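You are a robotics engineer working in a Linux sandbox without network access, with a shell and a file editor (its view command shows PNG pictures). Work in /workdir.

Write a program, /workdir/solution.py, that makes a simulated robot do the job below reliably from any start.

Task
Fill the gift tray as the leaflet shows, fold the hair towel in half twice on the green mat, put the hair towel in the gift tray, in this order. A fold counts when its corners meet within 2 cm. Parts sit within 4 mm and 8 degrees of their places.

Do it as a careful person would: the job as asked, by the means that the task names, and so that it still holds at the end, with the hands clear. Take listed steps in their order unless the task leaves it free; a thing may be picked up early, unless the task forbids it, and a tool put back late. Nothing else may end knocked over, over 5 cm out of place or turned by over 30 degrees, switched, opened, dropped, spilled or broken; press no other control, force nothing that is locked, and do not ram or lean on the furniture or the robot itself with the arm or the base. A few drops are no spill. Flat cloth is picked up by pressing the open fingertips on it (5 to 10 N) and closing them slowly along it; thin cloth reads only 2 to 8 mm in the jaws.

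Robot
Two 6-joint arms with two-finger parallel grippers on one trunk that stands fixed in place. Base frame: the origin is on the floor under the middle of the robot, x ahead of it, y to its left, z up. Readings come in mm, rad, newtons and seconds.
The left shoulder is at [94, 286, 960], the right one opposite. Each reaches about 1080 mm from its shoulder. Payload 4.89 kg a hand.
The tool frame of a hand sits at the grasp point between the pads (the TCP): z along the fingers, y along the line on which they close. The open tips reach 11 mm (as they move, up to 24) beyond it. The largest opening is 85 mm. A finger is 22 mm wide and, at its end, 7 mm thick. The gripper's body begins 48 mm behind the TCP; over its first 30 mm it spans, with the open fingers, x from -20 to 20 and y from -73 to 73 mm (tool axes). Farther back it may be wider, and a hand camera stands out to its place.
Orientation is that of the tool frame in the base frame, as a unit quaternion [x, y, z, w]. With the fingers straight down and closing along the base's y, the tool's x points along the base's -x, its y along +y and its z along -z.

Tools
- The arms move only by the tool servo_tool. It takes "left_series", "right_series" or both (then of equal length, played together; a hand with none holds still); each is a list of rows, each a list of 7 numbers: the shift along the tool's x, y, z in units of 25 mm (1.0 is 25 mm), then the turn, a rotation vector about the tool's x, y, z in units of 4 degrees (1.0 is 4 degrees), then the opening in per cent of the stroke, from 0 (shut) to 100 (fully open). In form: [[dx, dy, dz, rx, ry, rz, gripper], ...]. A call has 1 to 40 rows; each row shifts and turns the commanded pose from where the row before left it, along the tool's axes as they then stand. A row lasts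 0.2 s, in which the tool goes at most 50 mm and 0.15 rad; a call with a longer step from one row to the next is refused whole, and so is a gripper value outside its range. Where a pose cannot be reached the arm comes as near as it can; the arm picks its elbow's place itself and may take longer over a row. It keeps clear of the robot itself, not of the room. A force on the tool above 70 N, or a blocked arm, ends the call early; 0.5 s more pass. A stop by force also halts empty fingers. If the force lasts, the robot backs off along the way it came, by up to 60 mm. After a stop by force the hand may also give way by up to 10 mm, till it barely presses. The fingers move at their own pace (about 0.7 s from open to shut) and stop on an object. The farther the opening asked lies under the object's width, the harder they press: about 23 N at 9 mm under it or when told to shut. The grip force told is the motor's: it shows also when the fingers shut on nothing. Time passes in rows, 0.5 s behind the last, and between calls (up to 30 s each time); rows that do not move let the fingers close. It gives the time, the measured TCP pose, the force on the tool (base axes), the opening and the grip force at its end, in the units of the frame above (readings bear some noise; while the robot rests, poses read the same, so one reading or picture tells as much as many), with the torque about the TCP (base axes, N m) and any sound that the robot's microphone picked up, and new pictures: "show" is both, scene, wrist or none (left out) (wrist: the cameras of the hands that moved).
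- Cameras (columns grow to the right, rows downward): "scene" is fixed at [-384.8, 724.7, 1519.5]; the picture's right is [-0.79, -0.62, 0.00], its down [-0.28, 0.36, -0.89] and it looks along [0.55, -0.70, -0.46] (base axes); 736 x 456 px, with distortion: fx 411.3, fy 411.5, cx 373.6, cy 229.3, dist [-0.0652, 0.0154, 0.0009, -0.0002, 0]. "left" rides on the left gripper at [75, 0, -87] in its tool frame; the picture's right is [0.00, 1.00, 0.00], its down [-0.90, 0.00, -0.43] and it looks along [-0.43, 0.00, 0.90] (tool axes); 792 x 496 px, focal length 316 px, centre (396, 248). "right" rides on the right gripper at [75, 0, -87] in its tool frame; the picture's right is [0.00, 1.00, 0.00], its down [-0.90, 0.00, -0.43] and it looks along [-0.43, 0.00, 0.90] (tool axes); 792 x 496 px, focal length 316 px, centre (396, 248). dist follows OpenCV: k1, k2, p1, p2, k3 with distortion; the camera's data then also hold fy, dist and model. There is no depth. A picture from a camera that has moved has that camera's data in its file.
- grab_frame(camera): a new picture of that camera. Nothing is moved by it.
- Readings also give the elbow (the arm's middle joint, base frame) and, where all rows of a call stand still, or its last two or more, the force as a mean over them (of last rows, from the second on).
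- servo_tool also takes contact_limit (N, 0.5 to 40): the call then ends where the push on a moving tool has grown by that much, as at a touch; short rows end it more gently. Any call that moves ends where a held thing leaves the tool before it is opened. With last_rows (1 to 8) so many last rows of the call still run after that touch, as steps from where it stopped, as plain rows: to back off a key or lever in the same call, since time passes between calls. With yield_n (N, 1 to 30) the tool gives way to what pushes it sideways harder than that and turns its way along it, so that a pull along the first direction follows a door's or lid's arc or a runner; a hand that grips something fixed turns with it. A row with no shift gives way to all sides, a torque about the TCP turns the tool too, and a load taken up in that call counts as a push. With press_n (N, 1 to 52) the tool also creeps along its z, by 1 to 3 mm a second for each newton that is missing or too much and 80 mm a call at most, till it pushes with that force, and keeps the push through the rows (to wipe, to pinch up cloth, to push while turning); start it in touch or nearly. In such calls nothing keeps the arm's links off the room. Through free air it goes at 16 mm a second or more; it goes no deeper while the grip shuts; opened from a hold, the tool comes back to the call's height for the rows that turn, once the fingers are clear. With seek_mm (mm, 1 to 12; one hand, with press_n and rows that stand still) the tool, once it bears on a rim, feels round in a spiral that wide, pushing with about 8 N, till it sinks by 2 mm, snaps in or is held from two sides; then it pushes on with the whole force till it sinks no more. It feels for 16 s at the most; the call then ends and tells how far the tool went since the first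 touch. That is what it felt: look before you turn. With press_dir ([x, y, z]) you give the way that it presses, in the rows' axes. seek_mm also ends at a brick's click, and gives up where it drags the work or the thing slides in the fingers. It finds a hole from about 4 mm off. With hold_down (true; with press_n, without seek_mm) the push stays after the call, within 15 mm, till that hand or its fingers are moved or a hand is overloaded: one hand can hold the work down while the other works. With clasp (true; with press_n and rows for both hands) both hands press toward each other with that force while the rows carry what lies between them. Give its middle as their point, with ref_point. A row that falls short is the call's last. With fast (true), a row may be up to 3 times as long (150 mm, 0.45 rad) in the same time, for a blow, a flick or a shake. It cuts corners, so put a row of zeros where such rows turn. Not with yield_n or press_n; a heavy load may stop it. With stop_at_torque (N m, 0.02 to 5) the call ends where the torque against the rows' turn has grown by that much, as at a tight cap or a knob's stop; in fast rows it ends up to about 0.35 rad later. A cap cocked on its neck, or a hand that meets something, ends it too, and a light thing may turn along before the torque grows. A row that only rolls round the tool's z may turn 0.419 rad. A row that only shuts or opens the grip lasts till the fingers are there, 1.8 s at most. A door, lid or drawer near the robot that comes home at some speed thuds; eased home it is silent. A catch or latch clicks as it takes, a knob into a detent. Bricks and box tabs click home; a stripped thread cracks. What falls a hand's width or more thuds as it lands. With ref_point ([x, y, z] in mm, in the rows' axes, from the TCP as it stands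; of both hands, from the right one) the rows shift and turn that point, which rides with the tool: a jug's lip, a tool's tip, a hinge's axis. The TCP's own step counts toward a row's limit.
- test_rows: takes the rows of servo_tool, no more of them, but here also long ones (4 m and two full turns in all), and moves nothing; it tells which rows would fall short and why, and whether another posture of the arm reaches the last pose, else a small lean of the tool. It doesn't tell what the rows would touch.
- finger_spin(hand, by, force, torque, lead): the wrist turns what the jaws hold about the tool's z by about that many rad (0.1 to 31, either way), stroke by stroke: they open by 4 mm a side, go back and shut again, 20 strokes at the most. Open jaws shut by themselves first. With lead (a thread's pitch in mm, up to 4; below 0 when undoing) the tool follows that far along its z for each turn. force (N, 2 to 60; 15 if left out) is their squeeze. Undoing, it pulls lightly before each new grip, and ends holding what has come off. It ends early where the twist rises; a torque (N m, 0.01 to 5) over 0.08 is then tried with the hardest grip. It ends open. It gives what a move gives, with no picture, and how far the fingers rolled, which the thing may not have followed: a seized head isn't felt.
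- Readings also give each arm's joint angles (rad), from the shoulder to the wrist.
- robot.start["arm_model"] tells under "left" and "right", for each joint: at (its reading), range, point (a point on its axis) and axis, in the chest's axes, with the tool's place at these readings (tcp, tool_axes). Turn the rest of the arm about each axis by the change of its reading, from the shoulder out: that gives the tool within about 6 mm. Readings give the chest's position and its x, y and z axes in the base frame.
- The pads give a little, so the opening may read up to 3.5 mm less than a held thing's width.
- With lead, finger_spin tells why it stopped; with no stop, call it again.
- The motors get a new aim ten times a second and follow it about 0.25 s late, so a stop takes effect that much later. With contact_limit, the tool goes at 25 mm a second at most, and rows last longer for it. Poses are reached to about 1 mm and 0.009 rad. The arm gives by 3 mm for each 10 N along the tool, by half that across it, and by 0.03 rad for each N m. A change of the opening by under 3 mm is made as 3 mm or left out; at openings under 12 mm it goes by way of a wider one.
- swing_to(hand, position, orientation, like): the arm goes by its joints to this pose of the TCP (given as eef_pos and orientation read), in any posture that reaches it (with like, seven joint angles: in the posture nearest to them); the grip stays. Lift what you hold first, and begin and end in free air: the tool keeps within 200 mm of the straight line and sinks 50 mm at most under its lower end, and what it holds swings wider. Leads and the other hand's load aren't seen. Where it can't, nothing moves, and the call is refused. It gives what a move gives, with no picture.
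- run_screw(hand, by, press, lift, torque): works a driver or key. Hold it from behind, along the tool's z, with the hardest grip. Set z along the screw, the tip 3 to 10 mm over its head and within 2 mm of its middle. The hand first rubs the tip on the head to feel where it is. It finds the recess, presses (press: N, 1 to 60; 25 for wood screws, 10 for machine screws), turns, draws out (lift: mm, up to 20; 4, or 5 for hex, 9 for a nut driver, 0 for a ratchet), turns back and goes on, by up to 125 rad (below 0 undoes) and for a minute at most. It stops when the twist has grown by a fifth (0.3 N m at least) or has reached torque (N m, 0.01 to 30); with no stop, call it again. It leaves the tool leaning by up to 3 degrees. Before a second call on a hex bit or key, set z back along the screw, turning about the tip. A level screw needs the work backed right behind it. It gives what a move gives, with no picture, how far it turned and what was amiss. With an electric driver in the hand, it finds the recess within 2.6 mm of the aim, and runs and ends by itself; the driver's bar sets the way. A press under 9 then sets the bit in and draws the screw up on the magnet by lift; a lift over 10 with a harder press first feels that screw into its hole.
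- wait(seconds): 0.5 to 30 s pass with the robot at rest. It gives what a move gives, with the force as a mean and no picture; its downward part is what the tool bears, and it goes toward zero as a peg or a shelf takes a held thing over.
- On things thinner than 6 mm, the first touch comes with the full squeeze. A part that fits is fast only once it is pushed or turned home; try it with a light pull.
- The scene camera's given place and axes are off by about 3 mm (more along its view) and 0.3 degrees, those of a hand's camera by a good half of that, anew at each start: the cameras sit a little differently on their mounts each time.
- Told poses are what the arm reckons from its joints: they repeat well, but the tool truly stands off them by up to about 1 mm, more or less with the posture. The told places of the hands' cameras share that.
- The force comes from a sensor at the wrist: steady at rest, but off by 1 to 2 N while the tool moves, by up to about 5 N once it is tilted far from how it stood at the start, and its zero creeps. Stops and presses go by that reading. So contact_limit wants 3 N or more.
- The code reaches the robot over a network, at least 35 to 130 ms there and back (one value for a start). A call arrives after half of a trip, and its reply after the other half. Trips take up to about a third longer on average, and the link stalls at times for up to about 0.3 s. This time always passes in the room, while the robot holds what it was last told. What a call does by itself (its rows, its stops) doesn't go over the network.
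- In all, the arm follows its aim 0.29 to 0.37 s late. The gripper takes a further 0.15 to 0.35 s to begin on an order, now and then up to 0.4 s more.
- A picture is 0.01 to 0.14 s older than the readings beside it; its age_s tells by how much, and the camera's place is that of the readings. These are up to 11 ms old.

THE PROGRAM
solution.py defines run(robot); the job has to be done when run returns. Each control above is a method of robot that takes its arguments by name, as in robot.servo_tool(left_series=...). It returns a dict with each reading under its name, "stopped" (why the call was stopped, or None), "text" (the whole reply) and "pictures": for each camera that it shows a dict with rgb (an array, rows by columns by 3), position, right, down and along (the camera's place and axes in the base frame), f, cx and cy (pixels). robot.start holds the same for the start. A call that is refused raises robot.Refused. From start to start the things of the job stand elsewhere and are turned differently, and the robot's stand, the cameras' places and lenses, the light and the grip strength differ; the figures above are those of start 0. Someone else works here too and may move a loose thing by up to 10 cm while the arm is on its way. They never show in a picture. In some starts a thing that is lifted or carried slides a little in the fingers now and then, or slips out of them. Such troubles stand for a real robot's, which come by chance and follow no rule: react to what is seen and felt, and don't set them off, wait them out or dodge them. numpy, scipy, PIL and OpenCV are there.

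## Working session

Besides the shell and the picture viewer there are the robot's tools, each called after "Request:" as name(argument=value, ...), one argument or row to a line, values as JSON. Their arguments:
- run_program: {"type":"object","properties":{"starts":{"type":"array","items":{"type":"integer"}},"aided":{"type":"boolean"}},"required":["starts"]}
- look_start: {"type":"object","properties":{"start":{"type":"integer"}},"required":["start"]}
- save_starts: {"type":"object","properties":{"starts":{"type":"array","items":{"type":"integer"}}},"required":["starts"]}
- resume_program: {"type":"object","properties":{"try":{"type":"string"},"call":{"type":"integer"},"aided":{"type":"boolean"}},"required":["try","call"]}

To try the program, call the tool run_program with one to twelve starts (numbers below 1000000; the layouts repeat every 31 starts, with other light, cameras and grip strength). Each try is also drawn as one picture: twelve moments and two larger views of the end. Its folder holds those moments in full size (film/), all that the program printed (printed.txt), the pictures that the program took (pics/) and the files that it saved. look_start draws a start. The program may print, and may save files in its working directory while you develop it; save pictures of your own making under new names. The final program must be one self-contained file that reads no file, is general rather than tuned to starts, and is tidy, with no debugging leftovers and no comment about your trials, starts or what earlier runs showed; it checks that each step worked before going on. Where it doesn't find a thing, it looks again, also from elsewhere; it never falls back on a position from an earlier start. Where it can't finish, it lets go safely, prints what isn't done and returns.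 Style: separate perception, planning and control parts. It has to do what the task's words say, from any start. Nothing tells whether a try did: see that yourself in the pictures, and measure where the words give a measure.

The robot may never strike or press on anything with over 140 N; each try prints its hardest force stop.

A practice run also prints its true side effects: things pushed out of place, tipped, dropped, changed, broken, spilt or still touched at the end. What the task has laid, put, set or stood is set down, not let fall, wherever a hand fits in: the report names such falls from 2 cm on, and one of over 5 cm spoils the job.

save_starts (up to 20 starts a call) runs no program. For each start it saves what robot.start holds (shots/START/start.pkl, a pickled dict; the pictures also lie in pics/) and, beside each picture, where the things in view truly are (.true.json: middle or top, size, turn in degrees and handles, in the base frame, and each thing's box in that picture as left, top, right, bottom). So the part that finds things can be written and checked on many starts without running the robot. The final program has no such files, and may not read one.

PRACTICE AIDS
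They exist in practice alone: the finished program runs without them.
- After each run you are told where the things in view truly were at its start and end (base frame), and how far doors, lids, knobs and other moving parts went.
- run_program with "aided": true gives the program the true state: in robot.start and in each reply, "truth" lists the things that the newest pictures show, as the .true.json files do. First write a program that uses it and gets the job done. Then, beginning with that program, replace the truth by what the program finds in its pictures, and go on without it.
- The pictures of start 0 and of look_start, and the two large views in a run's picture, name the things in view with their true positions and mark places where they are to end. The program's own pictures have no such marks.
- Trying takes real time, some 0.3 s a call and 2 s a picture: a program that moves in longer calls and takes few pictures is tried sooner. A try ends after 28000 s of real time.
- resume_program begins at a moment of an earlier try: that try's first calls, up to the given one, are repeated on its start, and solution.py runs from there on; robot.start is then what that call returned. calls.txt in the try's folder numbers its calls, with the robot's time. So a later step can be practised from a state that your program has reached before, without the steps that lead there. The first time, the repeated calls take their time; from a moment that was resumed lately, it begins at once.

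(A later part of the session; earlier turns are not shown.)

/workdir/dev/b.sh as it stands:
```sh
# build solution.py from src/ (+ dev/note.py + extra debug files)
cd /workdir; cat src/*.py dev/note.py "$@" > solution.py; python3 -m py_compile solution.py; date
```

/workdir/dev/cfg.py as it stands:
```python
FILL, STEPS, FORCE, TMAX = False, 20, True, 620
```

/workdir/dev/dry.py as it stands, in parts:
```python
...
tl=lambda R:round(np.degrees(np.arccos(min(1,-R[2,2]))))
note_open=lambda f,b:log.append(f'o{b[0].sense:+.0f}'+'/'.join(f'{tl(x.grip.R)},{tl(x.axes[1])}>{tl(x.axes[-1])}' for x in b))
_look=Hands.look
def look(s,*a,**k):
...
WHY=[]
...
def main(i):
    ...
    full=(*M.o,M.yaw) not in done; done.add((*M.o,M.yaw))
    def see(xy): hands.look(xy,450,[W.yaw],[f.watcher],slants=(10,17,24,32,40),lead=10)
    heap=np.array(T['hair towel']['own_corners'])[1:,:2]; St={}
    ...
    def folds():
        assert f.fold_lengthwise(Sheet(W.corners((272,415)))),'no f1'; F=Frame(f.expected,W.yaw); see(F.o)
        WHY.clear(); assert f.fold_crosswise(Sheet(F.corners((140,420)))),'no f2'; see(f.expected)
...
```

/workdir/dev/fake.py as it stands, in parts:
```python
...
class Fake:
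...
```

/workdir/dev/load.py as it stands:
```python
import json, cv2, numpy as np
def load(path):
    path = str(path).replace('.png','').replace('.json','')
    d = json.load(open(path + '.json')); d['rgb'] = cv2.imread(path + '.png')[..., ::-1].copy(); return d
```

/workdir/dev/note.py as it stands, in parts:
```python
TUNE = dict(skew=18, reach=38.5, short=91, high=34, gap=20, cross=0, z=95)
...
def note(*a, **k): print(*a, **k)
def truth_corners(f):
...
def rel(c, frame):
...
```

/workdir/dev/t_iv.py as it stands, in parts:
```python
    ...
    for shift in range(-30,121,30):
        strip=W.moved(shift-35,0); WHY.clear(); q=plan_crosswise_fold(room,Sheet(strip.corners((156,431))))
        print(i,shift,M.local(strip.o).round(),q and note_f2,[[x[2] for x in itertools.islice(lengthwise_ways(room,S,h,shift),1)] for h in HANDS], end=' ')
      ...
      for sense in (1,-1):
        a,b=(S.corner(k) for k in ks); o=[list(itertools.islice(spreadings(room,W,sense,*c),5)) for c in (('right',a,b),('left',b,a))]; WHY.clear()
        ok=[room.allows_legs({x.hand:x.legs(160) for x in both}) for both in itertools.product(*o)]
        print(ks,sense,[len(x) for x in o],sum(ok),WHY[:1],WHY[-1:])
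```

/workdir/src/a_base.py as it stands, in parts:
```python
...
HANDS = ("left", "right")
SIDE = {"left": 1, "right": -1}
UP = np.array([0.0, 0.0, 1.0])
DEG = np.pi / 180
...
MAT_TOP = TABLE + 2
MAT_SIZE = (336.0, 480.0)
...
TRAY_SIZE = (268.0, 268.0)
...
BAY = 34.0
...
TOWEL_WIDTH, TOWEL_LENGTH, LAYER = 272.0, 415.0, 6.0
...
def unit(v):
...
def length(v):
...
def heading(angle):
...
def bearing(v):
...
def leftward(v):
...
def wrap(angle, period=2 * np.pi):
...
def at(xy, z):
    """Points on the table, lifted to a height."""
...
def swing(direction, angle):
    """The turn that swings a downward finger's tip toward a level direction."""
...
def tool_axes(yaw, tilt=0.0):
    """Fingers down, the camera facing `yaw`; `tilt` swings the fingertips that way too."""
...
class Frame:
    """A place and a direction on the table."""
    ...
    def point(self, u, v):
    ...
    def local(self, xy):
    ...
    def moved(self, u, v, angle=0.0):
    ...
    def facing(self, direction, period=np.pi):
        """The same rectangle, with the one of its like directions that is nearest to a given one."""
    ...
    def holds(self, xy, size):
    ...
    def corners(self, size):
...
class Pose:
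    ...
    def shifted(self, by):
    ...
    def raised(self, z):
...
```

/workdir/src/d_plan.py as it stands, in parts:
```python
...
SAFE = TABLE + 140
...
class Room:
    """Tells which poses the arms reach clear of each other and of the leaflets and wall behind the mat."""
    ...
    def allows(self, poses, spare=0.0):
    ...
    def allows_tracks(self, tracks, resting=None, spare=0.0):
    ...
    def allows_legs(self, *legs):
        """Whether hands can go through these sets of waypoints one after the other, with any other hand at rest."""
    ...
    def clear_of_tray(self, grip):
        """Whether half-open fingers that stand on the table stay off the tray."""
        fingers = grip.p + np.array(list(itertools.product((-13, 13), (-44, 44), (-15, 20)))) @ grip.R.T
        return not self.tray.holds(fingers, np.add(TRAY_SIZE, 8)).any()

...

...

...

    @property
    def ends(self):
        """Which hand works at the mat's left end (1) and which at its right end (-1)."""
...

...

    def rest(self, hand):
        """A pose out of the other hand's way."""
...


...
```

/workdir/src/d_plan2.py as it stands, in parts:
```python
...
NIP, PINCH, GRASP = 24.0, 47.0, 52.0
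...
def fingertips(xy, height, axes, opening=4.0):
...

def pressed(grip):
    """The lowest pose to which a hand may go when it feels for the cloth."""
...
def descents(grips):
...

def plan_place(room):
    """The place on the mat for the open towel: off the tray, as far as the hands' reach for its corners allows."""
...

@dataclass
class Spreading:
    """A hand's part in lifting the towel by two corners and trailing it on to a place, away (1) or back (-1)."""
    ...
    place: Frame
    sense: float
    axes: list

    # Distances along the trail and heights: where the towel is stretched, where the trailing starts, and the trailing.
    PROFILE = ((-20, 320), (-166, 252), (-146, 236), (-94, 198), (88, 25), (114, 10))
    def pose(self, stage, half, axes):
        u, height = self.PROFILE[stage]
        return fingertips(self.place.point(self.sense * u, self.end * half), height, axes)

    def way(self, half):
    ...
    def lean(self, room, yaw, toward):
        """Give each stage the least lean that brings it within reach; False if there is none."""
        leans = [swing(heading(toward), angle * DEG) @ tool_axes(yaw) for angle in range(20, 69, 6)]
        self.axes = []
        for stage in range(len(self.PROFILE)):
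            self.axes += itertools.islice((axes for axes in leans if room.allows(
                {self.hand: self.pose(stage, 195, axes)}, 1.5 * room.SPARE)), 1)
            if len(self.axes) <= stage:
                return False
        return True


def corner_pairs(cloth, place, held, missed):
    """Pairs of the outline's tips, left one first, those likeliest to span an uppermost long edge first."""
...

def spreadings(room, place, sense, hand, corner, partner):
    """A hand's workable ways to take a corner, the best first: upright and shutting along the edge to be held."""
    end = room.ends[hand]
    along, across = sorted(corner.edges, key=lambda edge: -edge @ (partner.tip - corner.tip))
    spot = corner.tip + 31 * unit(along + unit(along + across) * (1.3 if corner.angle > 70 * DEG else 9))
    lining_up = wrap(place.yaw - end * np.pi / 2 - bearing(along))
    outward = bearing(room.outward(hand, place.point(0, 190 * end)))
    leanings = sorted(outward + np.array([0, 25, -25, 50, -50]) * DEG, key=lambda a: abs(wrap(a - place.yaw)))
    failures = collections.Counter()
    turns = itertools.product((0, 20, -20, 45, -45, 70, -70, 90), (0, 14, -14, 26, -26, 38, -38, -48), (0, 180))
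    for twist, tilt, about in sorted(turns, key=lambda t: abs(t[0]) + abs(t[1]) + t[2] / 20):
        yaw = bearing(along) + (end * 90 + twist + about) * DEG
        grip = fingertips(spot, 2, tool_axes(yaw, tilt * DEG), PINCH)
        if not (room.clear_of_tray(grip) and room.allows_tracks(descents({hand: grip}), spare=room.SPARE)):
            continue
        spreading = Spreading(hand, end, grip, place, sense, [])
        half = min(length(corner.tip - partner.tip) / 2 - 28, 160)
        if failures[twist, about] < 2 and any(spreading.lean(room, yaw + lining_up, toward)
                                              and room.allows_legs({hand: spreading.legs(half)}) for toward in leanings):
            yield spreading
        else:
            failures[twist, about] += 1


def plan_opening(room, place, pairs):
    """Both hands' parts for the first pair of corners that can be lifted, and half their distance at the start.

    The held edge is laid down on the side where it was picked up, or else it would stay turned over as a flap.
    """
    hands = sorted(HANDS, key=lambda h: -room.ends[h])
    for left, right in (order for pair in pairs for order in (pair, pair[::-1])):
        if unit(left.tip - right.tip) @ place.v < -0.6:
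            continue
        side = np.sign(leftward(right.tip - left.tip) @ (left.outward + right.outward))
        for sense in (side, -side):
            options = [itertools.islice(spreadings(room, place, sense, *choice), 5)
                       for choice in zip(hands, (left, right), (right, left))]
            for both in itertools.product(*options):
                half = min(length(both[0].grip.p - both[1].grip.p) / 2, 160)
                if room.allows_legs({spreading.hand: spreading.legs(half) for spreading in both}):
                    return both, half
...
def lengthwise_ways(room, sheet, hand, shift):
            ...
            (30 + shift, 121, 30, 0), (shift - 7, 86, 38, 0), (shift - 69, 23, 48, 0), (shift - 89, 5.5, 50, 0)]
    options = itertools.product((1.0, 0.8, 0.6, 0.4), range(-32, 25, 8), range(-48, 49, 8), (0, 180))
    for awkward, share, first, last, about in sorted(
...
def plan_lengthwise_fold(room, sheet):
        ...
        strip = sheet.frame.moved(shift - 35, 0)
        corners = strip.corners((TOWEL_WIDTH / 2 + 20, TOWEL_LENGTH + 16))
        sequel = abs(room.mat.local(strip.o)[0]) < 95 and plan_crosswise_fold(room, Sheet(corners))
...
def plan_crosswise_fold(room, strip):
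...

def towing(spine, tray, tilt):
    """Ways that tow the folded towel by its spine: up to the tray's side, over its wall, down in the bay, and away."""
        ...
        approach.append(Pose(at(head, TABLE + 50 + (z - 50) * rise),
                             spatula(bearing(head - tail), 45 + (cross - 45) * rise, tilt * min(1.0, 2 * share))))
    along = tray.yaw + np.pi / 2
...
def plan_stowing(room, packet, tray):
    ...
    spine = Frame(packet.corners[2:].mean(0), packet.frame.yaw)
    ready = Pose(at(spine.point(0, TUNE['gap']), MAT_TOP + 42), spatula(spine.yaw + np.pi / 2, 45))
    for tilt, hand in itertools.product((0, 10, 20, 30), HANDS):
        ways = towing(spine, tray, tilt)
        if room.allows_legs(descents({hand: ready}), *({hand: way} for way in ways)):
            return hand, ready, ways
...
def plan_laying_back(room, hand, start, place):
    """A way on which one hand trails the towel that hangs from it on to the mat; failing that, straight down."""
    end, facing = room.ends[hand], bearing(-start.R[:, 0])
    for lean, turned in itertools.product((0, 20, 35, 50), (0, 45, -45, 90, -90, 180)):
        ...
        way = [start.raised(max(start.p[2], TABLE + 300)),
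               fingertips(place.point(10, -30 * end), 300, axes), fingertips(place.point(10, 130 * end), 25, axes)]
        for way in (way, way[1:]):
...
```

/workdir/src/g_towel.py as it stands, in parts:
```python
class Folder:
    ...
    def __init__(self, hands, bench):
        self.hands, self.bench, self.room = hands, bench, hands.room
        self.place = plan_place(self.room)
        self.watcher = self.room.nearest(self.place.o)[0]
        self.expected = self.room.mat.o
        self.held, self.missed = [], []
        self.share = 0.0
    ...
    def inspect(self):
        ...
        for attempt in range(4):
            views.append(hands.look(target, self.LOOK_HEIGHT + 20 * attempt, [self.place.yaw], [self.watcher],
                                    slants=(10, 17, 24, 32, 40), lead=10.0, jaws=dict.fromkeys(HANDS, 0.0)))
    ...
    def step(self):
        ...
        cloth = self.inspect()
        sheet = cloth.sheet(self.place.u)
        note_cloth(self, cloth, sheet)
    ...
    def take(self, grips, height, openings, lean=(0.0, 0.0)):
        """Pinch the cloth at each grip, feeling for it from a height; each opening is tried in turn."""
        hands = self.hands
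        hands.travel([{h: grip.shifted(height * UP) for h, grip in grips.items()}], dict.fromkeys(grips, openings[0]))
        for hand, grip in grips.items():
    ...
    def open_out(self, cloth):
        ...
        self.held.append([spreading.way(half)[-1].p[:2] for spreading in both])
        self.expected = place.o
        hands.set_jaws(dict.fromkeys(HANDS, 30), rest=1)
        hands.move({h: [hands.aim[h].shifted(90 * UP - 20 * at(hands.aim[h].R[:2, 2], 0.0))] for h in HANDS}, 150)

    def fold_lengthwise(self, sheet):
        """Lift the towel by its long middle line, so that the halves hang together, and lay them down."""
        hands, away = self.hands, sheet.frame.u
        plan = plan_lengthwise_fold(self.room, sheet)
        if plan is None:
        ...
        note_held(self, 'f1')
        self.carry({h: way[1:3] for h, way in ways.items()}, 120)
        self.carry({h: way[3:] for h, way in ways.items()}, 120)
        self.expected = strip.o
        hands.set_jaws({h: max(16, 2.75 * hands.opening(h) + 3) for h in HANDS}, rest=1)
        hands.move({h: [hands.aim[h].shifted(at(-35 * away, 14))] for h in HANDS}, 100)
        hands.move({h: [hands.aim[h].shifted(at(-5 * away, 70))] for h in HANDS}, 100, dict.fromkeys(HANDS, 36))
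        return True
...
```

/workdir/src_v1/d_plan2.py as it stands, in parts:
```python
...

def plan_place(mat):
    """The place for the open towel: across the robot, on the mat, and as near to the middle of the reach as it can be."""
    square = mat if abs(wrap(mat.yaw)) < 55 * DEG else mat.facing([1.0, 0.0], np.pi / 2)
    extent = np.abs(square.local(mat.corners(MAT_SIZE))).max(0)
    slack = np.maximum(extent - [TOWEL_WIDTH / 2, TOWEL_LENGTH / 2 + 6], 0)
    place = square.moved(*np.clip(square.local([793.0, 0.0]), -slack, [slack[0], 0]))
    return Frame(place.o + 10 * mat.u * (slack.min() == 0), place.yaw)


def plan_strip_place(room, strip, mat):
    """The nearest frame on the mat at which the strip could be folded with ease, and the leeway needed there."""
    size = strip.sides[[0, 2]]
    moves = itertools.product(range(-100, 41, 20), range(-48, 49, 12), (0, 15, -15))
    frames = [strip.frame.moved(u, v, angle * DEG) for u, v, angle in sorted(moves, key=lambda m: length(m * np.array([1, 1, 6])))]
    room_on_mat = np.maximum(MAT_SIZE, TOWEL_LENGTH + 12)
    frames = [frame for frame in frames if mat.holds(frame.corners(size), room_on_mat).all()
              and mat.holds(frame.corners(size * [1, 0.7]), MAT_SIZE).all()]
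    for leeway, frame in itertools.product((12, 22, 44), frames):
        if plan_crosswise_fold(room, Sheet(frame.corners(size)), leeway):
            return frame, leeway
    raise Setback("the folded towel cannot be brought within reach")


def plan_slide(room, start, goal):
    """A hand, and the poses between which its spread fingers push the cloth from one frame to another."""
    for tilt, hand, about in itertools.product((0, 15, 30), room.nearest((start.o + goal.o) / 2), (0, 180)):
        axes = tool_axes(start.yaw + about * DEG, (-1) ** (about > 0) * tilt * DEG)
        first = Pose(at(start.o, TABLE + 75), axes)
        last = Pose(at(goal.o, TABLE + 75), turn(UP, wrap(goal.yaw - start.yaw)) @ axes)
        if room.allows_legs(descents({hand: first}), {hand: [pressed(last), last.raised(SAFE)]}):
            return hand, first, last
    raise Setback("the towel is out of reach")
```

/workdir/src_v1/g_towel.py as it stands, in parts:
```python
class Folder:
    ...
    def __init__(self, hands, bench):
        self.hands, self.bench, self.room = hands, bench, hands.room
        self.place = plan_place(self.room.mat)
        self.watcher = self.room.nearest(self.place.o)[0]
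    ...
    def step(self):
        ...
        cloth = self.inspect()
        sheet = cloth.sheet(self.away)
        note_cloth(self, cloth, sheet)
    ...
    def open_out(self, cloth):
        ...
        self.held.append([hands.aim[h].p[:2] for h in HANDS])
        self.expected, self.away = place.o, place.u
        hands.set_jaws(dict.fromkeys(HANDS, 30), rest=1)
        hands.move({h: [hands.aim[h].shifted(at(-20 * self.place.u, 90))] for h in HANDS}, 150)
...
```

```bash
cd /workdir && python3 - <<'P'
s=open('src/d_plan.py').read()
s=s.replace("itertools.product((-13, 13), (-44, 44), (-15, 20))","itertools.product((-12, 12), (-37, 37), (-8, 20))")
s=s.replace("np.add(TRAY_SIZE, 8)).any()","np.add(TRAY_SIZE, 6)).any()")
open('src/d_plan.py','w').write(s)
s=open('src/d_plan2.py').read()
s=s.replace("strip.corners((TOWEL_WIDTH / 2 + 20, TOWEL_LENGTH + 16))","strip.corners((TOWEL_WIDTH / 2 + 20, TOWEL_LENGTH + 6))")
s=s.replace('''    sense: float
    axes: list
''','''    sense: float
    swivel: float
    axes: list
''')
s=s.replace('''        return fingertips(self.place.point(self.sense * u, self.end * half), height, axes)
''','''        frame = self.place.moved(self.sense * u, 0, self.swivel * (stage == 0))
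        return fingertips(frame.point(0, self.end * half), height, axes)
''')
s=s.replace('''        leans = [swing(heading(toward), angle * DEG) @ tool_axes(yaw) for angle in range(20, 69, 6)]
        self.axes = []
        for stage in range(len(self.PROFILE)):
''','''        self.axes = []
        for stage in range(len(self.PROFILE)):
            leans = (swing(heading(toward), angle * DEG) @ tool_axes(yaw + self.swivel * (stage == 0))
                     for angle in range(20, 69, 6))
''')
s=s.replace("def spreadings(room, place, sense, hand","def spreadings(room, place, sense, swivel, hand")
s=s.replace("Spreading(hand, end, grip, place, sense, [])","Spreading(hand, end, grip, place, sense, swivel, [])")
s=s.replace('''        for sense in (side, -side):
            options = [itertools.islice(spreadings(room, place, sense, *choice), 5)''','''        for sense, swivel in itertools.product((side, -side), np.array([0, 0.45, 0.8]) * square):
            options = [itertools.islice(spreadings(room, place, sense, swivel, *choice), 5)''')
s=s.replace('''    hands = sorted(HANDS, key=lambda h: -room.ends[h])
''','''    hands = sorted(HANDS, key=lambda h: -room.ends[h])
    square = wrap(SIDE[hands[0]] * np.pi / 2 - bearing(place.v))
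''')
s=s.replace("np.array([0, 0.45, 0.8]) * square","[0, 0.45 * square, 0.8 * square][:1 + 2 * (abs(square) > 0.5)]")
s=s.replace('''    The held edge is laid down on the side where it was picked up, or else it would stay turned over as a flap.
''','''    The held edge is laid down on the side where it was picked up, or else it would stay turned over as a flap.
    Where the place is askew to the robot, the towel may be stretched more squarely to it and turned in the air.
''')
open('src/d_plan2.py','w').write(s)
s=open('dev/t_iv.py').read().replace("spreadings(room,W,sense,*c)","spreadings(room,W,sense,.7,*c)").replace("(156,431)","(156,421)").replace("print(ks,sense,[len(x) for x in o]","print(ks,sense,[len(x) for x in o],Counter(' '.join(w.split()[:5]) for w in W0 if w[0]=='l').most_common(3) if not o[1] else ''").replace("a,b=(S.corner(k) for k in ks);","a,b=(S.corner(k) for k in ks); WHY.clear();").replace("('left',b,a))]; WHY.clear()","('left',b,a))]; W0=WHY[:]; WHY.clear()")
open('dev/t_iv.py','w').write(s)
P
bash dev/b.sh; python3 dev/t_iv.py;  V=1 python3 dev/dry.py 3 17 18 24
```

```text
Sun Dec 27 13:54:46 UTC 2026
3 -30 [-41.  36.] ['l', 0, 0, 34] [[(0.4, -24, -32, 180)], [(1.0, 8, 8, 0)]] right 
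3 0 [-11.  36.] ['l', 0, 0, 24] [[(0.4, -24, -32, 180)], [(1.0, 8, 8, 0)]] right 
3 30 [19. 36.] ['l', 0, 0, 24] [[(0.6, -24, -32, 180)], [(1.0, 8, 8, 0)]] right 
3 60 [49. 36.] ['l', 0, 0, 24] [[(0.8, -24, -32, 180)], [(1.0, 8, 8, 0)]] right 
3 90 [79. 36.] ['l', 0, 0, 24] [[(0.8, -24, -32, 180)], [(1.0, 8, 8, 0)]] right 
3 120 [109.  36.] ['l', 0, 0, 24] [[(0.8, -24, -24, 180)], [(1.0, 8, 8, 0)]] None ['l[794, 284, 772] obstacle seg1 by 14', 'r[794, 284, 880] reach']
(3, 0) 1 [5, 5]  0 ['gaprl[6, 3]-56 [[660, 26, 1016, 20, 90], [962, 29, 1012, 56, 106]]'] ['gaprl[6, 3]-56 [[660, 26, 1016, 20, 111], [962, 29, 1014, 56, -154]]']
(3, 0) -1 [5, 5]  15 ['gaprl[6, 3]9 [[666, 255, 1045, 27, 108], [950, 344, 1045, 41, 143]]'] ['gaprl[6, 3]3 [[666, 255, 1045, 27, 126], [950, 344, 1045, 41, 143]]']
(2, 1) 1 [5, 5]  0 ['gaprl[6, 3]-58 [[660, 26, 1016, 20, 90], [962, 29, 1015, 56, 61]]'] ['gaprl[6, 3]-57 [[660, 26, 1016, 20, -90], [962, 29, 1014, 56, -154]]']
(2, 1) -1 [5, 5]  23 ['gaprl[4, 0]12 [[639, 317, 880, 14, 90], [989, 312, 880, 38, -135]]'] ['gaprl[4, 0]12 [[639, 317, 880, 14, -90], [989, 312, 880, 38, -135]]']
17 -30 [-33.  36.] ['l', 0, 0, 34] [[], [(1.0, 8, 8, 0)]] left 
17 0 [-3. 36.] ['l', 0, 0, 34] [[], [(1.0, 8, 8, 0)]] left 
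17 30 [27. 36.] ['l', 0, 0, 34] [[], [(1.0, 8, 8, 0)]] left 
17 60 [57. 36.] ['l', 0, 0, 34] [[(0.4, -32, -32, 180)], [(1.0, 8, 8, 0)]] right 
17 90 [87. 36.] ['l', 0, 0, 24] [[(0.4, -32, -32, 180)], [(1.0, 8, 8, 0)]] right 
17 120 [117.  36.] ['l', 12, 12, 34] [[(0.6, -32, -32, 180)], [(1.0, 8, 8, 0)]] right 
(3, 0) 1 [5, 0] [('l[999, -16, 880] reach', 16), ('l[480, 460, 1080] obstacle seg1', 5), ('l[961, 215, 1084] reach', 4)] 0 [] []
(3, 0) -1 [5, 0] [('l[999, -16, 880] reach', 16), ('l[480, 460, 1080] obstacle seg1', 5), ('l[965, 259, 1084] reach', 4)] 0 [] []
(2, 1) 1 [5, 0] [('l[999, 230, 880] reach', 16), ('l[480, 460, 1080] obstacle seg1', 5), ('l[960, 208, 1085] reach', 5)] 0 [] []
(2, 1) -1 [5, 5]  19 ['gaprl[4, 0]-13 [[639, 230, 880, 0, 90], [989, 220, 880, 38, -135]]'] ['gaprl[7, 0]-10 [[639, 225, 880, 14, -90], [988, 219, 880, 48, -135]]']
3 [855. 175.] 90 [24. 36.] slide l [22. 30.] 30 slide l [0. 0.] 30 
   <<2 slid twice: [r[625,358,1016] reach] .. [gaprl[4,5]-56 [[783,218,880,48,-122],[737,96,880,0,-6]]]>> o-126,32>20/26,26>32 o-10,32>20/38,26>32 o-114,32>20/26,26>32 F1(90,(0.8,-24,-32,180),(1.0,8,8,0)) f2 [l,0,0,24] 
   <<8 the arms canno: [l[377,264,783] joint/knuckle[0.1 0.7 2.9 4.2 1.6 1.7]] .. [r[829,254,768] reach]>> 71s
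17 [855.  75.] 90 [32. 36.] 
   <<2 the towel is o: [r[694,266,1016] reach] .. [r[940,70,880] reach]>> o-10,20>20/26,26>38 o-10,20>20/38,26>38 o-10,20>20/26,26>38 F1(90,(0.4,-32,-32,180),(1.0,8,8,0)) f2 [l,0,0,24] spine r 18s
```

```bash
cd /workdir
python3 - <<'P'
s=open('src/d_plan.py').read()
a=s.index('    @property\n    def ends'); b=s.index('    def rest(self')
s=s[:a]+s[b:]
open('src/d_plan.py','w').write(s)
s=open('src/d_plan2.py').read()
a=s.index('def plan_place(room)'); b=s.index('def corner_pairs')
s=s[:a]+'''def plan_place(mat):
    """The place for the open towel: across the robot, on the mat, and as near to the middle of the reach as it can be.

    Where that is across the mat as well, it lies between the table's front edge and the leaflet.
    """
    square = mat if abs(wrap(mat.yaw)) < 55 * DEG else mat.moved(16, 0).facing([1.0, 0.0], np.pi / 2)
    extent = np.abs(mat.facing(square.u, np.pi / 2).local(mat.corners(MAT_SIZE))).max(0)
    slack = np.maximum(extent - [TOWEL_WIDTH / 2, TOWEL_LENGTH / 2 + 6], 0)
    return square.moved(*np.clip(square.local([793.0, 0.0]), -slack, [slack[0], 0]))


@dataclass
class Spreading:
    """A hand's part in lifting the towel by two corners and trailing it on to a place, away (1) or back (-1)."""
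    hand: str
    grip: Pose
    axes: np.ndarray
    place: Frame
    sense: float

    def way(self, half):
        """Where the towel is stretched, where the trailing starts, and the trailing itself."""
        profile = [(-50 * self.sense, 320), (-176, 252), (-150, 236), (-94, 198), (88, 25), (114, 10)]
        return [fingertips(self.place.point(self.sense * u, SIDE[self.hand] * half), height, self.axes)
                for u, height in profile]

    def legs(self, half):
        """The whole way, from above the grip, for hands that start twice `half` apart."""
        above = self.grip.raised(SAFE)
        return [above, pressed(self.grip), above, *self.way(half)[:2], self.way(half)[0], *self.way(195)]


'''+s[b:]
a=s.index('def spreadings('); b=s.index('@dataclass\nclass Carry')
s=s[:a]+'''def spreadings(room, place, sense, hand, corner, partner):
    """A hand's workable ways to take a corner, the best first: upright and shutting along the edge to be held."""
    along, across = sorted(corner.edges, key=lambda edge: -edge @ (partner.tip - corner.tip))
    spot = corner.tip + 31 * unit(along + unit(along + across) * (1.3 if corner.angle > 70 * DEG else 9))
    lining_up = wrap(place.yaw - SIDE[hand] * np.pi / 2 - bearing(along))
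    half = min(length(corner.tip - partner.tip) / 2 - 28, 160)
    failures = collections.Counter()
    turns = itertools.product((0, 20, -20, 45, -45, 70, -70, 90), (0, 14, -14, 26, -26, 38, -38, -48), (0, 180))
    for twist, tilt, about in sorted(turns, key=lambda t: abs(t[0]) + abs(t[1]) + t[2] / 20):
        yaw = bearing(along) + (SIDE[hand] * 90 + twist + about) * DEG
        grip = fingertips(spot, 2, tool_axes(yaw, tilt * DEG), PINCH)
        if not (failures[twist, about] < 2 and room.clear_of_tray(grip)
                and room.allows_tracks(descents({hand: grip}), spare=room.SPARE)):
            continue
        for lean, aside in itertools.product((20, 32, 44, 54), (0, 25, -25, 55, 80)):
            axes = swing(heading(place.yaw + SIDE[hand] * aside * DEG), lean * DEG) @ tool_axes(yaw + lining_up)
            spreading = Spreading(hand, grip, axes, place, sense)
            if room.allows_legs({hand: spreading.legs(half)}):
                yield spreading
                break
        else:
            failures[twist, about] += 1


def plan_opening(room, place, pairs):
    """Both hands' parts for the first pair of corners that can be lifted, and half their distance at the start.

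    The held edge is laid down on the side where it was picked up, or else it would stay turned over as a flap.
    """
    for left, right in pairs:
        side = np.sign(leftward(right.tip - left.tip) @ (left.outward + right.outward))
        for sense in (side, -side):
            options = [itertools.islice(spreadings(room, place, sense, *choice), 5)
                       for choice in (("left", left, right), ("right", right, left))]
            for both in itertools.product(*options):
                half = min(length(both[0].grip.p - both[1].grip.p) / 2, 160)
                if room.allows_legs({spreading.hand: spreading.legs(half) for spreading in both}):
                    return both, half
    return None


def lengthwise_ways(room, sheet, strip, hand):
    """A hand's workable ways from the middle of a short edge up, and down again to leave a strip; the easiest first."""
    start, side = sheet.frame, SIDE[hand]
    across, along = start.local((sheet.corners[2:] if side > 0 else sheet.corners[:2]).mean(0)) + [5, -side * 24]
    slack = side * np.clip((TOWEL_LENGTH - sheet.sides[2:].mean()) / 2, 0, 6)
    swivel, top = wrap(strip.yaw - start.yaw), strip.point(114, 0)
    turning = [(Frame(start.o + share * (top - start.o), start.yaw + share * swivel), 170, 20, 0)
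               for share in np.arange(0, 1, 12 * DEG / abs(swivel))] if abs(swivel) > DEG else []
    laying = [(strip.moved(u, 0), height, roll, 0) for u, height, roll in
              ((114, 148, 25), (65, 121, 30), (28, 86, 38), (-34, 23, 48), (-54, 5.5, 50))]
    path = [(start, 7, 0, 1), (start.moved(5, 0), 97, 14, 0.45), *turning, *laying]
    options = itertools.product((1.0, 0.8, 0.6), range(-32, 25, 8), range(-40, 41, 8), (0, 180))
    for awkward, share, first, last, about in sorted(
            (60 * (1 - share) + abs(first - 5) + abs(last - first) / 4 + abs(last - 5) / 2 + about / 60, share, first, last, about)
            for share, first, last, about in options):
        def pose(frame, height, roll, skew):
            yaw = frame.yaw + (skew * TUNE['skew'] - side * 90) * DEG
            tilt = np.interp(roll, (20, 25 if turning else 38), (first, last)) * DEG
            axes = swing(frame.u, share * roll * DEG) @ swing(heading(yaw), tilt) @ tool_axes(yaw + about * DEG)
            return fingertips(frame.point(across, along + slack * (roll > 0)), height, axes)

        if all(room.allows({hand: pose(*path[k])}, room.SPARE) for k in (0, -1, -5)):
            way = [pose(*stage) for stage in path]
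            if room.clear_of_tray(way[0]) and room.allows_legs(descents({hand: way[0]}), {hand: way}):
                yield awkward, way, (share, first, last, about)


def strip_places(room, sheet):
    """Where the towel may be laid when folded once, on the mat and with its left end toward the tray; the best first."""
    askew = wrap(room.mat.yaw - sheet.frame.yaw)
    turned = itertools.product((0, -15, -30), (0.4 * askew, 0.5 * askew, 0.6 * askew)) if abs(askew) > 45 * DEG else [(0, 0)]
    places = []
    for (v, swivel), u in itertools.product(turned, range(-65, 86, 25)):
        strip = sheet.frame.moved(u, v, swivel)
        corners = strip.corners((TOWEL_WIDTH / 2 + 16, TOWEL_LENGTH + 6))
        rim = np.linspace(corners, np.roll(corners, 1, axis=0), 8)
        if (room.mat.holds(strip.o, np.subtract(MAT_SIZE, TOWEL_WIDTH / 2 + 4)) and not room.tray.holds(rim, TRAY_SIZE).any()
                and room.mat.local(corners)[:, 0].min() > -MAT_SIZE[0] / 2 - 25):
            sequel = plan_crosswise_fold(room, Sheet(corners))
            if sequel:
                places.append((2 * sequel.awkward + abs(room.tray.local(strip.o)[0] - BAY) / 8, strip))
    return sorted(places, key=lambda place: place[0])


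def plan_lengthwise_fold(room, sheet):
    """Both hands' ways and the frame of the strip that they leave, or None."""
    best = (np.inf, None)
    for trouble, strip in strip_places(room, sheet)[:12]:
        options = [itertools.islice(lengthwise_ways(room, sheet, strip, hand), 3) for hand in HANDS]
        for left, right in itertools.product(*options) if trouble < best[0] else []:
            ways, awkward = {"left": left[1], "right": right[1]}, trouble + left[0] + right[0]
            if awkward < best[0] and room.allows_legs(descents({h: way[0] for h, way in ways.items()}), ways):
                best = (awkward, (ways, strip)); dbg = (*room.mat.local(strip.o).round().astype(int).tolist(), round(wrap(strip.yaw - sheet.frame.yaw) / DEG), left[2], right[2])
    if best[1]: note(' F1', str(dbg).replace(' ', ''), end='')
    return best[1]


'''+s[b:]
s=s.replace("end, facing = room.ends[hand], bearing","end, facing = SIDE[hand], bearing")
s=s.replace("fingertips(place.point(10, -30 * end), 300, axes), fingertips(place.point(10, 130 * end), 25, axes)]","fingertips(place.point(-90, 30 * end), 300, axes), fingertips(place.point(110, 30 * end), 25, axes)]")
open('src/d_plan2.py','w').write(s)
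s=open('src/g_towel.py').read()
s=s.replace("plan_place(self.room)","plan_place(self.room.mat)")
s=s.replace('''        hands, away = self.hands, sheet.frame.u
        plan = plan_lengthwise_fold''','''        hands = self.hands
        plan = plan_lengthwise_fold''').replace("-35 * away","-35 * strip.u").replace("-5 * away","-5 * strip.u")
s=s.replace("way[1:3] for h","way[1:-4] for h").replace("way[3:] for h","way[-4:] for h")
s=s.replace("        self.expected = strip.o\n","        self.expected, self.away = strip.o, strip.u\n")
s=s.replace("        self.expected = place.o\n        hands.set_jaws(dict","        self.expected, self.away = place.o, place.u\n        hands.set_jaws(dict")
s=s.replace("self.expected = self.room.mat.o\n","self.expected, self.away = self.room.mat.o, self.place.u\n").replace("cloth.sheet(self.place.u)","cloth.sheet(self.away)")
s=s.replace("self.LOOK_HEIGHT + 20 * attempt, [self.place.yaw]","self.LOOK_HEIGHT + 20 * attempt, [bearing(self.away)]")
open('src/g_towel.py','w').write(s)
s=open('dev/dry.py').read().replace("{tl(x.axes[1])}>{tl(x.axes[-1])}","{tl(x.axes)}").replace("F=Frame(f.expected,W.yaw)","F=Frame(f.expected,bearing(f.away))").replace("hands.look(xy,450,[W.yaw]","hands.look(xy,450,[bearing(f.away)]")
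open('dev/dry.py','w').write(s)
P
bash dev/b.sh; V=1 python3 dev/dry.py 0 3 17 18 24 20
```

```text
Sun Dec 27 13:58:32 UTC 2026
0 [ 775. -155.] 0 [18.  0.] o-10,32/14,20 nip o+114,20/0,20 o-10,32/0,20 o+114,20/0,20 F1(28,0,0,(1.0,8,8,0),(1.0,8,8,0)) f2 [r,0,0,0] spine l 6s
3 [855. 175.] 90 [16. 62.] o+10,20/0,20 nip o-114,20/0,44 o-114,20/0,44 o+114,20/14,20 
   <<8 no f1: [l[982,72,795] reach] .. [r[979,29,770] reach]>> 16s
17 [855.  75.] 90 [16. 62.] slide l [-146.   22.] 0 o+10,20/0,20 nip o-114,32/0,32 o-126,32/0,32 o+126,20/14,20 
   <<8 no f1: [l[711,242,757] obstacle seg1 by 8] .. [r[954,-86,770] reach]>> 18s
20 [ 799. -269.] 45 [32. -0.] o-126,44/14,44 nip o+10,20/26,20 o-10,20/0,44 o+10,20/26,20 F1(17,0,0,(1.0,8,8,0),(1.0,0,0,0)) f2 [r,0,0,12] spine l 11s
```

```bash
cd /workdir && cat > dev/t_iv.py <<'E'
import sys,os; os.environ['V']='1'; sys.argv=sys.argv[:1]
exec(open('dev/dry.py').read().split("if __name__")[0])
from collections import Counter
for i,my in ((3,175),(17,75)):
    r=Fake(i); room=Room(r.start); M=room.mat=Frame(np.array([855.,my]),np.pi/2); room.tray=M.moved(55,390); room.filled=True
    W=plan_place(M); S=Sheet(W.corners((272,415)))
    for sw,x,u in itertools.product((25,35,45,55),(740,770,800,830),(-20,10,40)):
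        strip=Frame(np.array([x,my+u]),sw*DEG); c=strip.corners((152,421)); rim=np.linspace(c,np.roll(c,1,axis=0),8)
        if room.tray.holds(rim,TRAY_SIZE).any() or M.local(c)[:,0].min()<-198: continue
        q=plan_crosswise_fold(room,Sheet(c)); o=[]
        for h in HANDS:
            WHY.clear(); w=[x[2] for x in itertools.islice(lengthwise_ways(room,S,strip,h),1)]; o.append(w or Counter(' '.join(w.split()[2:5])[-19:] for w in WHY if '480' not in w).most_common(2))
        t=plan_stowing(room,Sheet(strip.moved(0,-102).corners((140,215))),room.tray)
        print(i,sw,x,u,q and note_f2,o,t and t[0])
E
python3 dev/t_iv.py | tr -d "'"
```

```text
3 25 740 40 None [[(1.0, -8, -8, 0)], [(913] reach, 240), (912] reach, 80)]] None
3 25 770 40 None [[(1.0, -8, -8, 0)], [(913] reach, 256), (912] reach, 96)]] None
3 25 800 40 None [[(1.0, -8, -8, 0)], [(913] reach, 256), (912] reach, 96)]] None
3 25 830 40 None [[(1.0, -8, -8, 0)], [(913] reach, 256), (912] reach, 96)]] None
3 35 800 40 None [[(1.0, -8, 0, 0)], [(913] reach, 256), (912] reach, 96)]] None
3 35 830 40 None [[(1.0, -8, 0, 0)], [(913] reach, 256), (912] reach, 96)]] None
3 45 830 10 [l, 0, 0, 34] [[(1.0, -8, -8, 0)], [(913] reach, 224), (912] reach, 96)]] None
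3 45 830 40 [l, 12, 12, 24] [[(1.0, -8, 0, 0)], [(913] reach, 224), (912] reach, 96)]] None
3 55 830 10 [l, 0, 0, 34] [[(1.0, -8, 0, 0)], [(913] reach, 160), (912] reach, 96)]] None
3 55 830 40 [l, 0, 0, 34] [[(1.0, -8, 0, 0)], [(913] reach, 144), (912] reach, 80)]] None
17 25 740 40 [r, 22, 22, 0] [[(1.0, -16, -8, 0)], [(1.0, 8, 8, 0)]] None
17 25 770 40 [r, 22, 22, 0] [[(1.0, -16, -8, 0)], [(1.0, 8, 8, 0)]] None
17 25 800 40 [r, 32, 32, 0] [[(1.0, -16, -8, 0)], [(913] reach, 256), (912] reach, 96)]] None
17 25 830 40 [r, 32, 32, 0] [[(1.0, -16, -8, 0)], [(913] reach, 256), (912] reach, 96)]] None
17 35 800 40 [r, 22, 22, 0] [[(1.0, -16, 0, 0)], [(913] reach, 256), (912] reach, 96)]] None
17 35 830 40 [r, 22, 22, 12] [[(1.0, -16, 0, 0)], [(913] reach, 256), (912] reach, 96)]] None
17 45 830 10 [r, 12, 22, 34] [[(1.0, -16, 0, 0)], [(913] reach, 248), (912] reach, 96)]] right
17 45 830 40 [l, 22, 22, 34] [[(1.0, -16, 0, 0)], [(913] reach, 248), (912] reach, 96)]] None
17 55 830 10 [r, 12, 32, 24] [[(1.0, -16, 0, 0)], [(913] reach, 192), (912] reach, 96)]] right
17 55 830 40 None [[(1.0, -16, 0, 0)], [(913] reach, 192), (912] reach, 96)]] right
```

```bash
cd /workdir && python3 - <<'P'
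s=open('src/d_plan2.py').read()
a=s.index('def lengthwise_ways'); b=s.index('    slack = side')
s=s[:a]+'''def lengthwise_ways(room, sheet, strip, hand):
    """A hand's workable ways from the middle of a short edge up, and down again to leave a strip; the easiest first."""
    start = sheet.frame.facing(unit(strip.u - [0.5, 0]) if abs(strip.u @ sheet.frame.u) < 0.5 else strip.u)
    across, along = start.local((sheet.corners[2:] if hand == "left" else sheet.corners[:2]).mean(0))
    side = np.sign(along)
'''+s[b:]
s=s.replace("frame.point(across, along + slack * (roll > 0))","frame.point(across + 11 - 6 * share, along - 24 * side + slack * (roll > 0))")
s=s.replace("itertools.product((1.0, 0.8, 0.6), range(-32, 25, 8)","itertools.product((1.0, 0.8, 0.6, 0.4), range(-32, 25, 8)")
s=s.replace("np.interp(roll, (20, 25 if turning else 38), (first, last))","np.interp(roll, (14, 25 if turning else 38), (first, last))")
s=s.replace("start.yaw + share * swivel), 170, 20, 0)","start.yaw + share * swivel), 170, 16 + 9 * share, 0)")
a=s.index('    askew = wrap(room.mat.yaw'); b=s.index('        corners = strip.corners((TOWEL_WIDTH / 2 + 16')
s=s[:a]+'''    if sheet.frame.u @ room.mat.u > 0.7:
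        strips = [sheet.frame.moved(u, 0) for u in range(-65, 86, 25)]
    else:
        strips = [room.mat.moved(u, v) for u in range(49, 98, 16) for v in (20, 28, 36)]
    places = []
    for strip in strips:
'''+s[b:]
s=s.replace('''        rim = np.linspace(corners, np.roll(corners, 1, axis=0), 8)
        if (room.mat.holds(strip.o, np.subtract(MAT_SIZE, TOWEL_WIDTH / 2 + 4)) and not room.tray.holds(rim, TRAY_SIZE).any()
                and room.mat.local(corners)[:, 0].min() > -MAT_SIZE[0] / 2 - 25):
            sequel = plan_crosswise_fold(room, Sheet(corners))
            if sequel:
                places.append((2 * sequel.awkward + abs(room.tray.local(strip.o)[0] - BAY) / 8, strip))
''','''        sequel = room.mat.holds(strip.o, np.subtract(MAT_SIZE, TOWEL_WIDTH / 2 + 4)) and plan_crosswise_fold(room, Sheet(corners))
        if sequel:
            places.append((2 * sequel.awkward + abs(room.tray.local(strip.o)[0] - BAY) / 8, strip))
''')
open('src/d_plan2.py','w').write(s)
P
bash dev/b.sh; V=1 python3 dev/dry.py 3 17 18 24
```

```text
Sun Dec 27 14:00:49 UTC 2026
3 [855. 175.] 90 [16. 62.] o+10,20/0,20 nip o-114,20/0,44 o-114,20/0,44 o+114,20/14,20 F1(97,36,90,(0.8,-8,-24,180),(1.0,16,8,0)) 
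   <<8 the arms canno: [l[1046,266,795] reach] .. [l[994,177,783] reach]>> 16s
17 [855.  75.] 90 [16. 62.] slide l [-146.   22.] 0 o+10,20/0,20 nip o-114,32/0,32 o-126,32/0,32 o+126,20/14,20 F1(97,36,90,(0.6,-16,-32,180),(1.0,8,8,0)) 
   <<8 the arms canno: [l[1046,166,795] reach] .. [l[991,81,784] reach]>> 19s
```

```bash
cd /workdir && python3 - <<'P'
s=open('src/g_towel.py').read()
a=s.index("        hands.move({h: [hands.aim[h].shifted(at(-35 * strip.u"); b=s.index("        return True",a)
s=s[:a]+'''        hands.move({h: [drawn_back(hands.aim[h], 35, 14)] for h in HANDS}, 100)
        hands.move({h: [drawn_back(hands.aim[h], 10, 70)] for h in HANDS}, 100, dict.fromkeys(HANDS, 36))
'''+s[b:]
s=s.replace("hands.aim[h].shifted(90 * UP - 20 * at(hands.aim[h].R[:2, 2], 0.0))","drawn_back(hands.aim[h], 20, 90)")
open('src/g_towel.py','w').write(s)
s=open('src/d_plan2.py').read()
s=s.replace('''def pressed(grip):''','''def drawn_back(pose, distance, rise):
    """A pose that is higher and farther back from where the leaning fingers point."""
    return pose.shifted(at(-distance * unit(pose.R[:2, 2]), rise))


def pressed(grip):''')
s=s.replace("room.allows_legs(descents({hand: way[0]}), {hand: way}):","room.allows_legs(descents({hand: way[0]}), {hand: way + [drawn_back(way[-1], 45, 84)]}):")
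open('src/d_plan2.py','w').write(s)
P
bash dev/b.sh; V=1 python3 dev/dry.py
```

```text
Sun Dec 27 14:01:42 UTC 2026
0 [ 775. -155.] 0 [18.  0.] o-10,32/14,20 nip o+114,20/0,20 o-10,32/0,20 o+114,20/0,20 F1(28,0,0,(1.0,8,8,0),(1.0,8,8,0)) f2 [r,0,0,0] spine l 6s
1 [ 825. -205.] 0 [-32.   0.] o-126,44/0,20 nip o+126,20/0,20 o-10,44/0,20 o+126,20/0,20 F1(3,0,0,(1.0,8,8,0),(1.0,8,8,0)) f2 [r,0,0,0] spine l 8s
3 [855. 175.] 90 [16. 62.] o+10,20/0,20 nip o-114,20/0,44 o-114,20/0,44 o+114,20/14,20 F1(97,36,90,(0.8,-8,-24,180),(1.0,16,8,0)) f2 [l,0,0,24] 
   <<8 no stow: [l[794,272,772] obstacle seg1 by 5] .. [r[768,269,790] obstacle seg3 by 0]>> 17s
4 [ 825. -105.] 0 [-32.   0.] o-10,32/14,20 nip o+114,20/0,20 o-10,32/0,20 o+114,20/0,20 F1(-72,0,0,(1.0,8,8,0),(1.0,8,8,0)) f2 [r,0,0,0] spine l 6s
5 [825.  -5.] 0 [-32.   0.] o-10,20/0,20 nip o+10,20/0,20 o-10,20/0,20 o+10,20/0,20 F1(-97,0,0,(1.0,8,8,0),(1.0,8,8,0)) f2 [l,0,0,24] spine l 7s
7 [ 775. -105.] 0 [18.  0.] o-10,32/0,20 nip o+114,20/0,20 o-10,32/0,20 o+114,20/0,20 F1(-22,0,0,(1.0,8,8,0),(1.0,8,8,0)) f2 [r,0,0,0] spine l 5s
8 [775.  -5.] 0 [18.  0.] o-10,20/0,20 nip o+10,20/0,20 o-10,20/0,20 o+10,20/0,20 F1(-47,0,0,(1.0,8,8,0),(1.0,8,8,0)) f2 [l,0,0,24] spine l 6s
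9 [775. -55.] 0 [18.  0.] o-10,32/0,20 nip o+114,20/0,20 o-10,32/0,20 o+114,20/0,20 F1(-47,0,0,(1.0,8,8,0),(1.0,8,8,0)) f2 [r,0,0,0] spine l 6s
12 [825. -55.] 0 [-32.   0.] o-10,32/0,20 nip o+114,20/0,20 o-10,32/0,20 o+114,20/0,20 F1(-97,0,0,(1.0,8,8,0),(1.0,8,8,0)) f2 [r,0,0,0] spine l 6s
14 [775.  45.] 0 [ 18. -26.] o-10,20/0,20 nip o+10,20/0,20 o-10,20/0,20 o+10,20/0,20 F1(-22,-26,0,(1.0,8,8,0),(1.0,8,8,0)) f2 [l,0,0,24] spine l 6s
17 [855.  75.] 90 [16. 62.] slide l [-146.   22.] 0 o+10,20/0,20 nip o-114,32/0,32 o-126,32/0,32 o+126,20/14,20 F1(97,36,90,(0.6,-16,-32,180),(1.0,8,8,0)) f2 [l,0,0,24] spine r 20s
20 [ 799. -269.] 45 [32. -0.] o-126,44/14,44 nip o+10,20/26,20 o-10,20/0,44 o+10,20/26,20 F1(17,0,0,(1.0,8,8,0),(1.0,0,0,0)) f2 [r,0,0,12] spine l 11s
28 [825.  95.] 0 [-32. -26.] o-10,20/14,32 nip o+10,20/14,20 o-10,20/0,32 o+10,20/14,20 F1(-72,-26,0,(1.0,8,8,0),(1.0,8,8,0)) f2 [l,0,0,12] spine l 7s
```

```bash
cd /workdir && python3 - <<'P'
s=open('src/d_plan2.py').read()
s=s.replace("def towing(spine, tray, tilt):","def towing(spine, tray, first, tilt):")
s=s.replace("tilt * min(1.0, 2 * share))))","np.interp(share, (0, 0.5), (first, tilt)))))")
a=s.index("    ready = Pose(at(spine.point(0, TUNE['gap'])"); b=s.index("        if room.allows_legs(descents({hand: ready})")
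s=s[:a]+'''    for first, tilt, hand in itertools.product((0, 10), (0, 10, 20, 30), HANDS):
        ready = Pose(at(spine.point(0, TUNE['gap']), MAT_TOP + 42), spatula(spine.yaw + np.pi / 2, 45, first))
        ways = towing(spine, tray, first, tilt)
'''+s[b:]
s=s.replace("strips = [sheet.frame.moved(u, 0) for u in range(-65, 86, 25)]","strips = [sheet.frame.moved(u, v) for u in range(-65, 86, 25) for v in (0, -26 - room.mat.local(sheet.frame.o)[1])]")
s=s.replace("abs(room.tray.local(strip.o)[0] - BAY) / 8, strip))","abs(room.tray.local(strip.o)[0] - BAY) / 8 + abs(sheet.frame.local(strip.o)[1]) / 20, strip))")
open('src/d_plan2.py','w').write(s)
P
cat > dev/x2.py <<'E'
def closeup(f, xy, yaws, hs, height):
    try: f.hands.look(xy, height, yaws, hs, slants=(0, 10, 20, 30), lead=8.0, jaws=dict.fromkeys(HANDS, 0.0))
    except Setback as e: print('no closeup', e)
    import pickle; CLOSE.append((f.folds, f.hands.dbg['pictures'], truth_corners(f), f.hands.camera_error, f.hands.gains, {h: f.hands.pose(h).R for h in HANDS}, vars(f.room.mat), vars(f.room.tray), getattr(f, 'last', None)))
    pickle.dump(CLOSE, open('close.pkl', 'wb'))
CLOSE = []
def run(robot):
    hands = Hands(robot, Room(robot.start)); bench = Bench(hands); bench.survey()
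    if FILL:
        try: Filler(hands, bench).fill()
        except Setback as e: print('GAVE UP', e)
        hands.room.filled = True
    f = Folder(hands, bench); f.calibrate()
    def wrap_(fn, k):
        def g(sheet):
            closeup(f, sheet.frame.o, [sheet.frame.yaw], [f.watcher], 310 if k == 1 else 250); f.last = sheet.corners
            return fn(sheet)
        return g
    f.fold_crosswise, f.stow = wrap_(f.fold_crosswise, 1), wrap_(f.stow, 2)
    bad = 0
    for k in range(STEPS):
        try:
            if hands.reply['time'] > TMAX or bad > 3: break
            f.step()
            if f.folds == 3:
                t = hands.room.tray; closeup(f, t.point(BAY, 0), t.yaw + np.array([0, 2, 1, -1]) * 90 * DEG, HANDS, 270)
                c = truth_corners(f); q, S = rel(c[np.argsort(c[:, 2])], t.moved(BAY, 0)); print('TRAY S', S, q.round().astype(int).tolist())
                break
        except Setback as e:
            print('SETBACK', str(e)[:90]); bad += 1
            try: f.lay_back()
            except Setback as e: print('LAYBACK', e); break
E
echo "FILL, STEPS, TMAX = False, 14, 480" > dev/cfg.py; bash dev/b.sh dev/cfg.py dev/x2.py; V=1 python3 dev/dry.py 3 5 12 28 8
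```

```text
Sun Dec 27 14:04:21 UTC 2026
3 [855. 175.] 90 [16. 62.] o+10,20/0,20 nip o-114,20/0,44 o-114,20/0,44 o+114,20/14,20 F1(97,36,90,(0.8,-8,-24,180),(1.0,16,8,0)) f2 [l,0,0,24] spine r 18s
5 [825.  -5.] 0 [-32.   0.] o-10,20/0,20 nip o+10,20/0,20 o-10,20/0,20 o+10,20/0,20 F1(-97,0,0,(1.0,8,8,0),(1.0,8,8,0)) f2 [l,0,0,24] spine l 9s
12 [825. -55.] 0 [-32.   0.] o-10,32/0,20 nip o+114,20/0,20 o-10,32/0,20 o+114,20/0,20 F1(-72,-26,0,(1.0,8,8,0),(1.0,8,8,0)) f2 [r,0,0,0] spine l 8s
28 [825.  95.] 0 [-32. -26.] o-10,20/14,32 nip o+10,20/14,20 o-10,20/0,32 o+10,20/14,20 F1(-72,-26,0,(1.0,8,8,0),(1.0,8,8,0)) f2 [l,0,0,12] spine l 8s
8 [775.  -5.] 0 [18.  0.] o-10,20/0,20 nip o+10,20/0,20 o-10,20/0,20 o+10,20/0,20 F1(-47,0,0,(1.0,8,8,0),(1.0,8,8,0)) f2 [l,0,0,24] spine l 7s
```

```bash
cd /workdir && rm -f view/a.png && python3 dev/t_run.py -c 3 -s 1.3 037_start24:3:6 037_start3:2:4 037_start17:5:6
```

```text
(no output)
```

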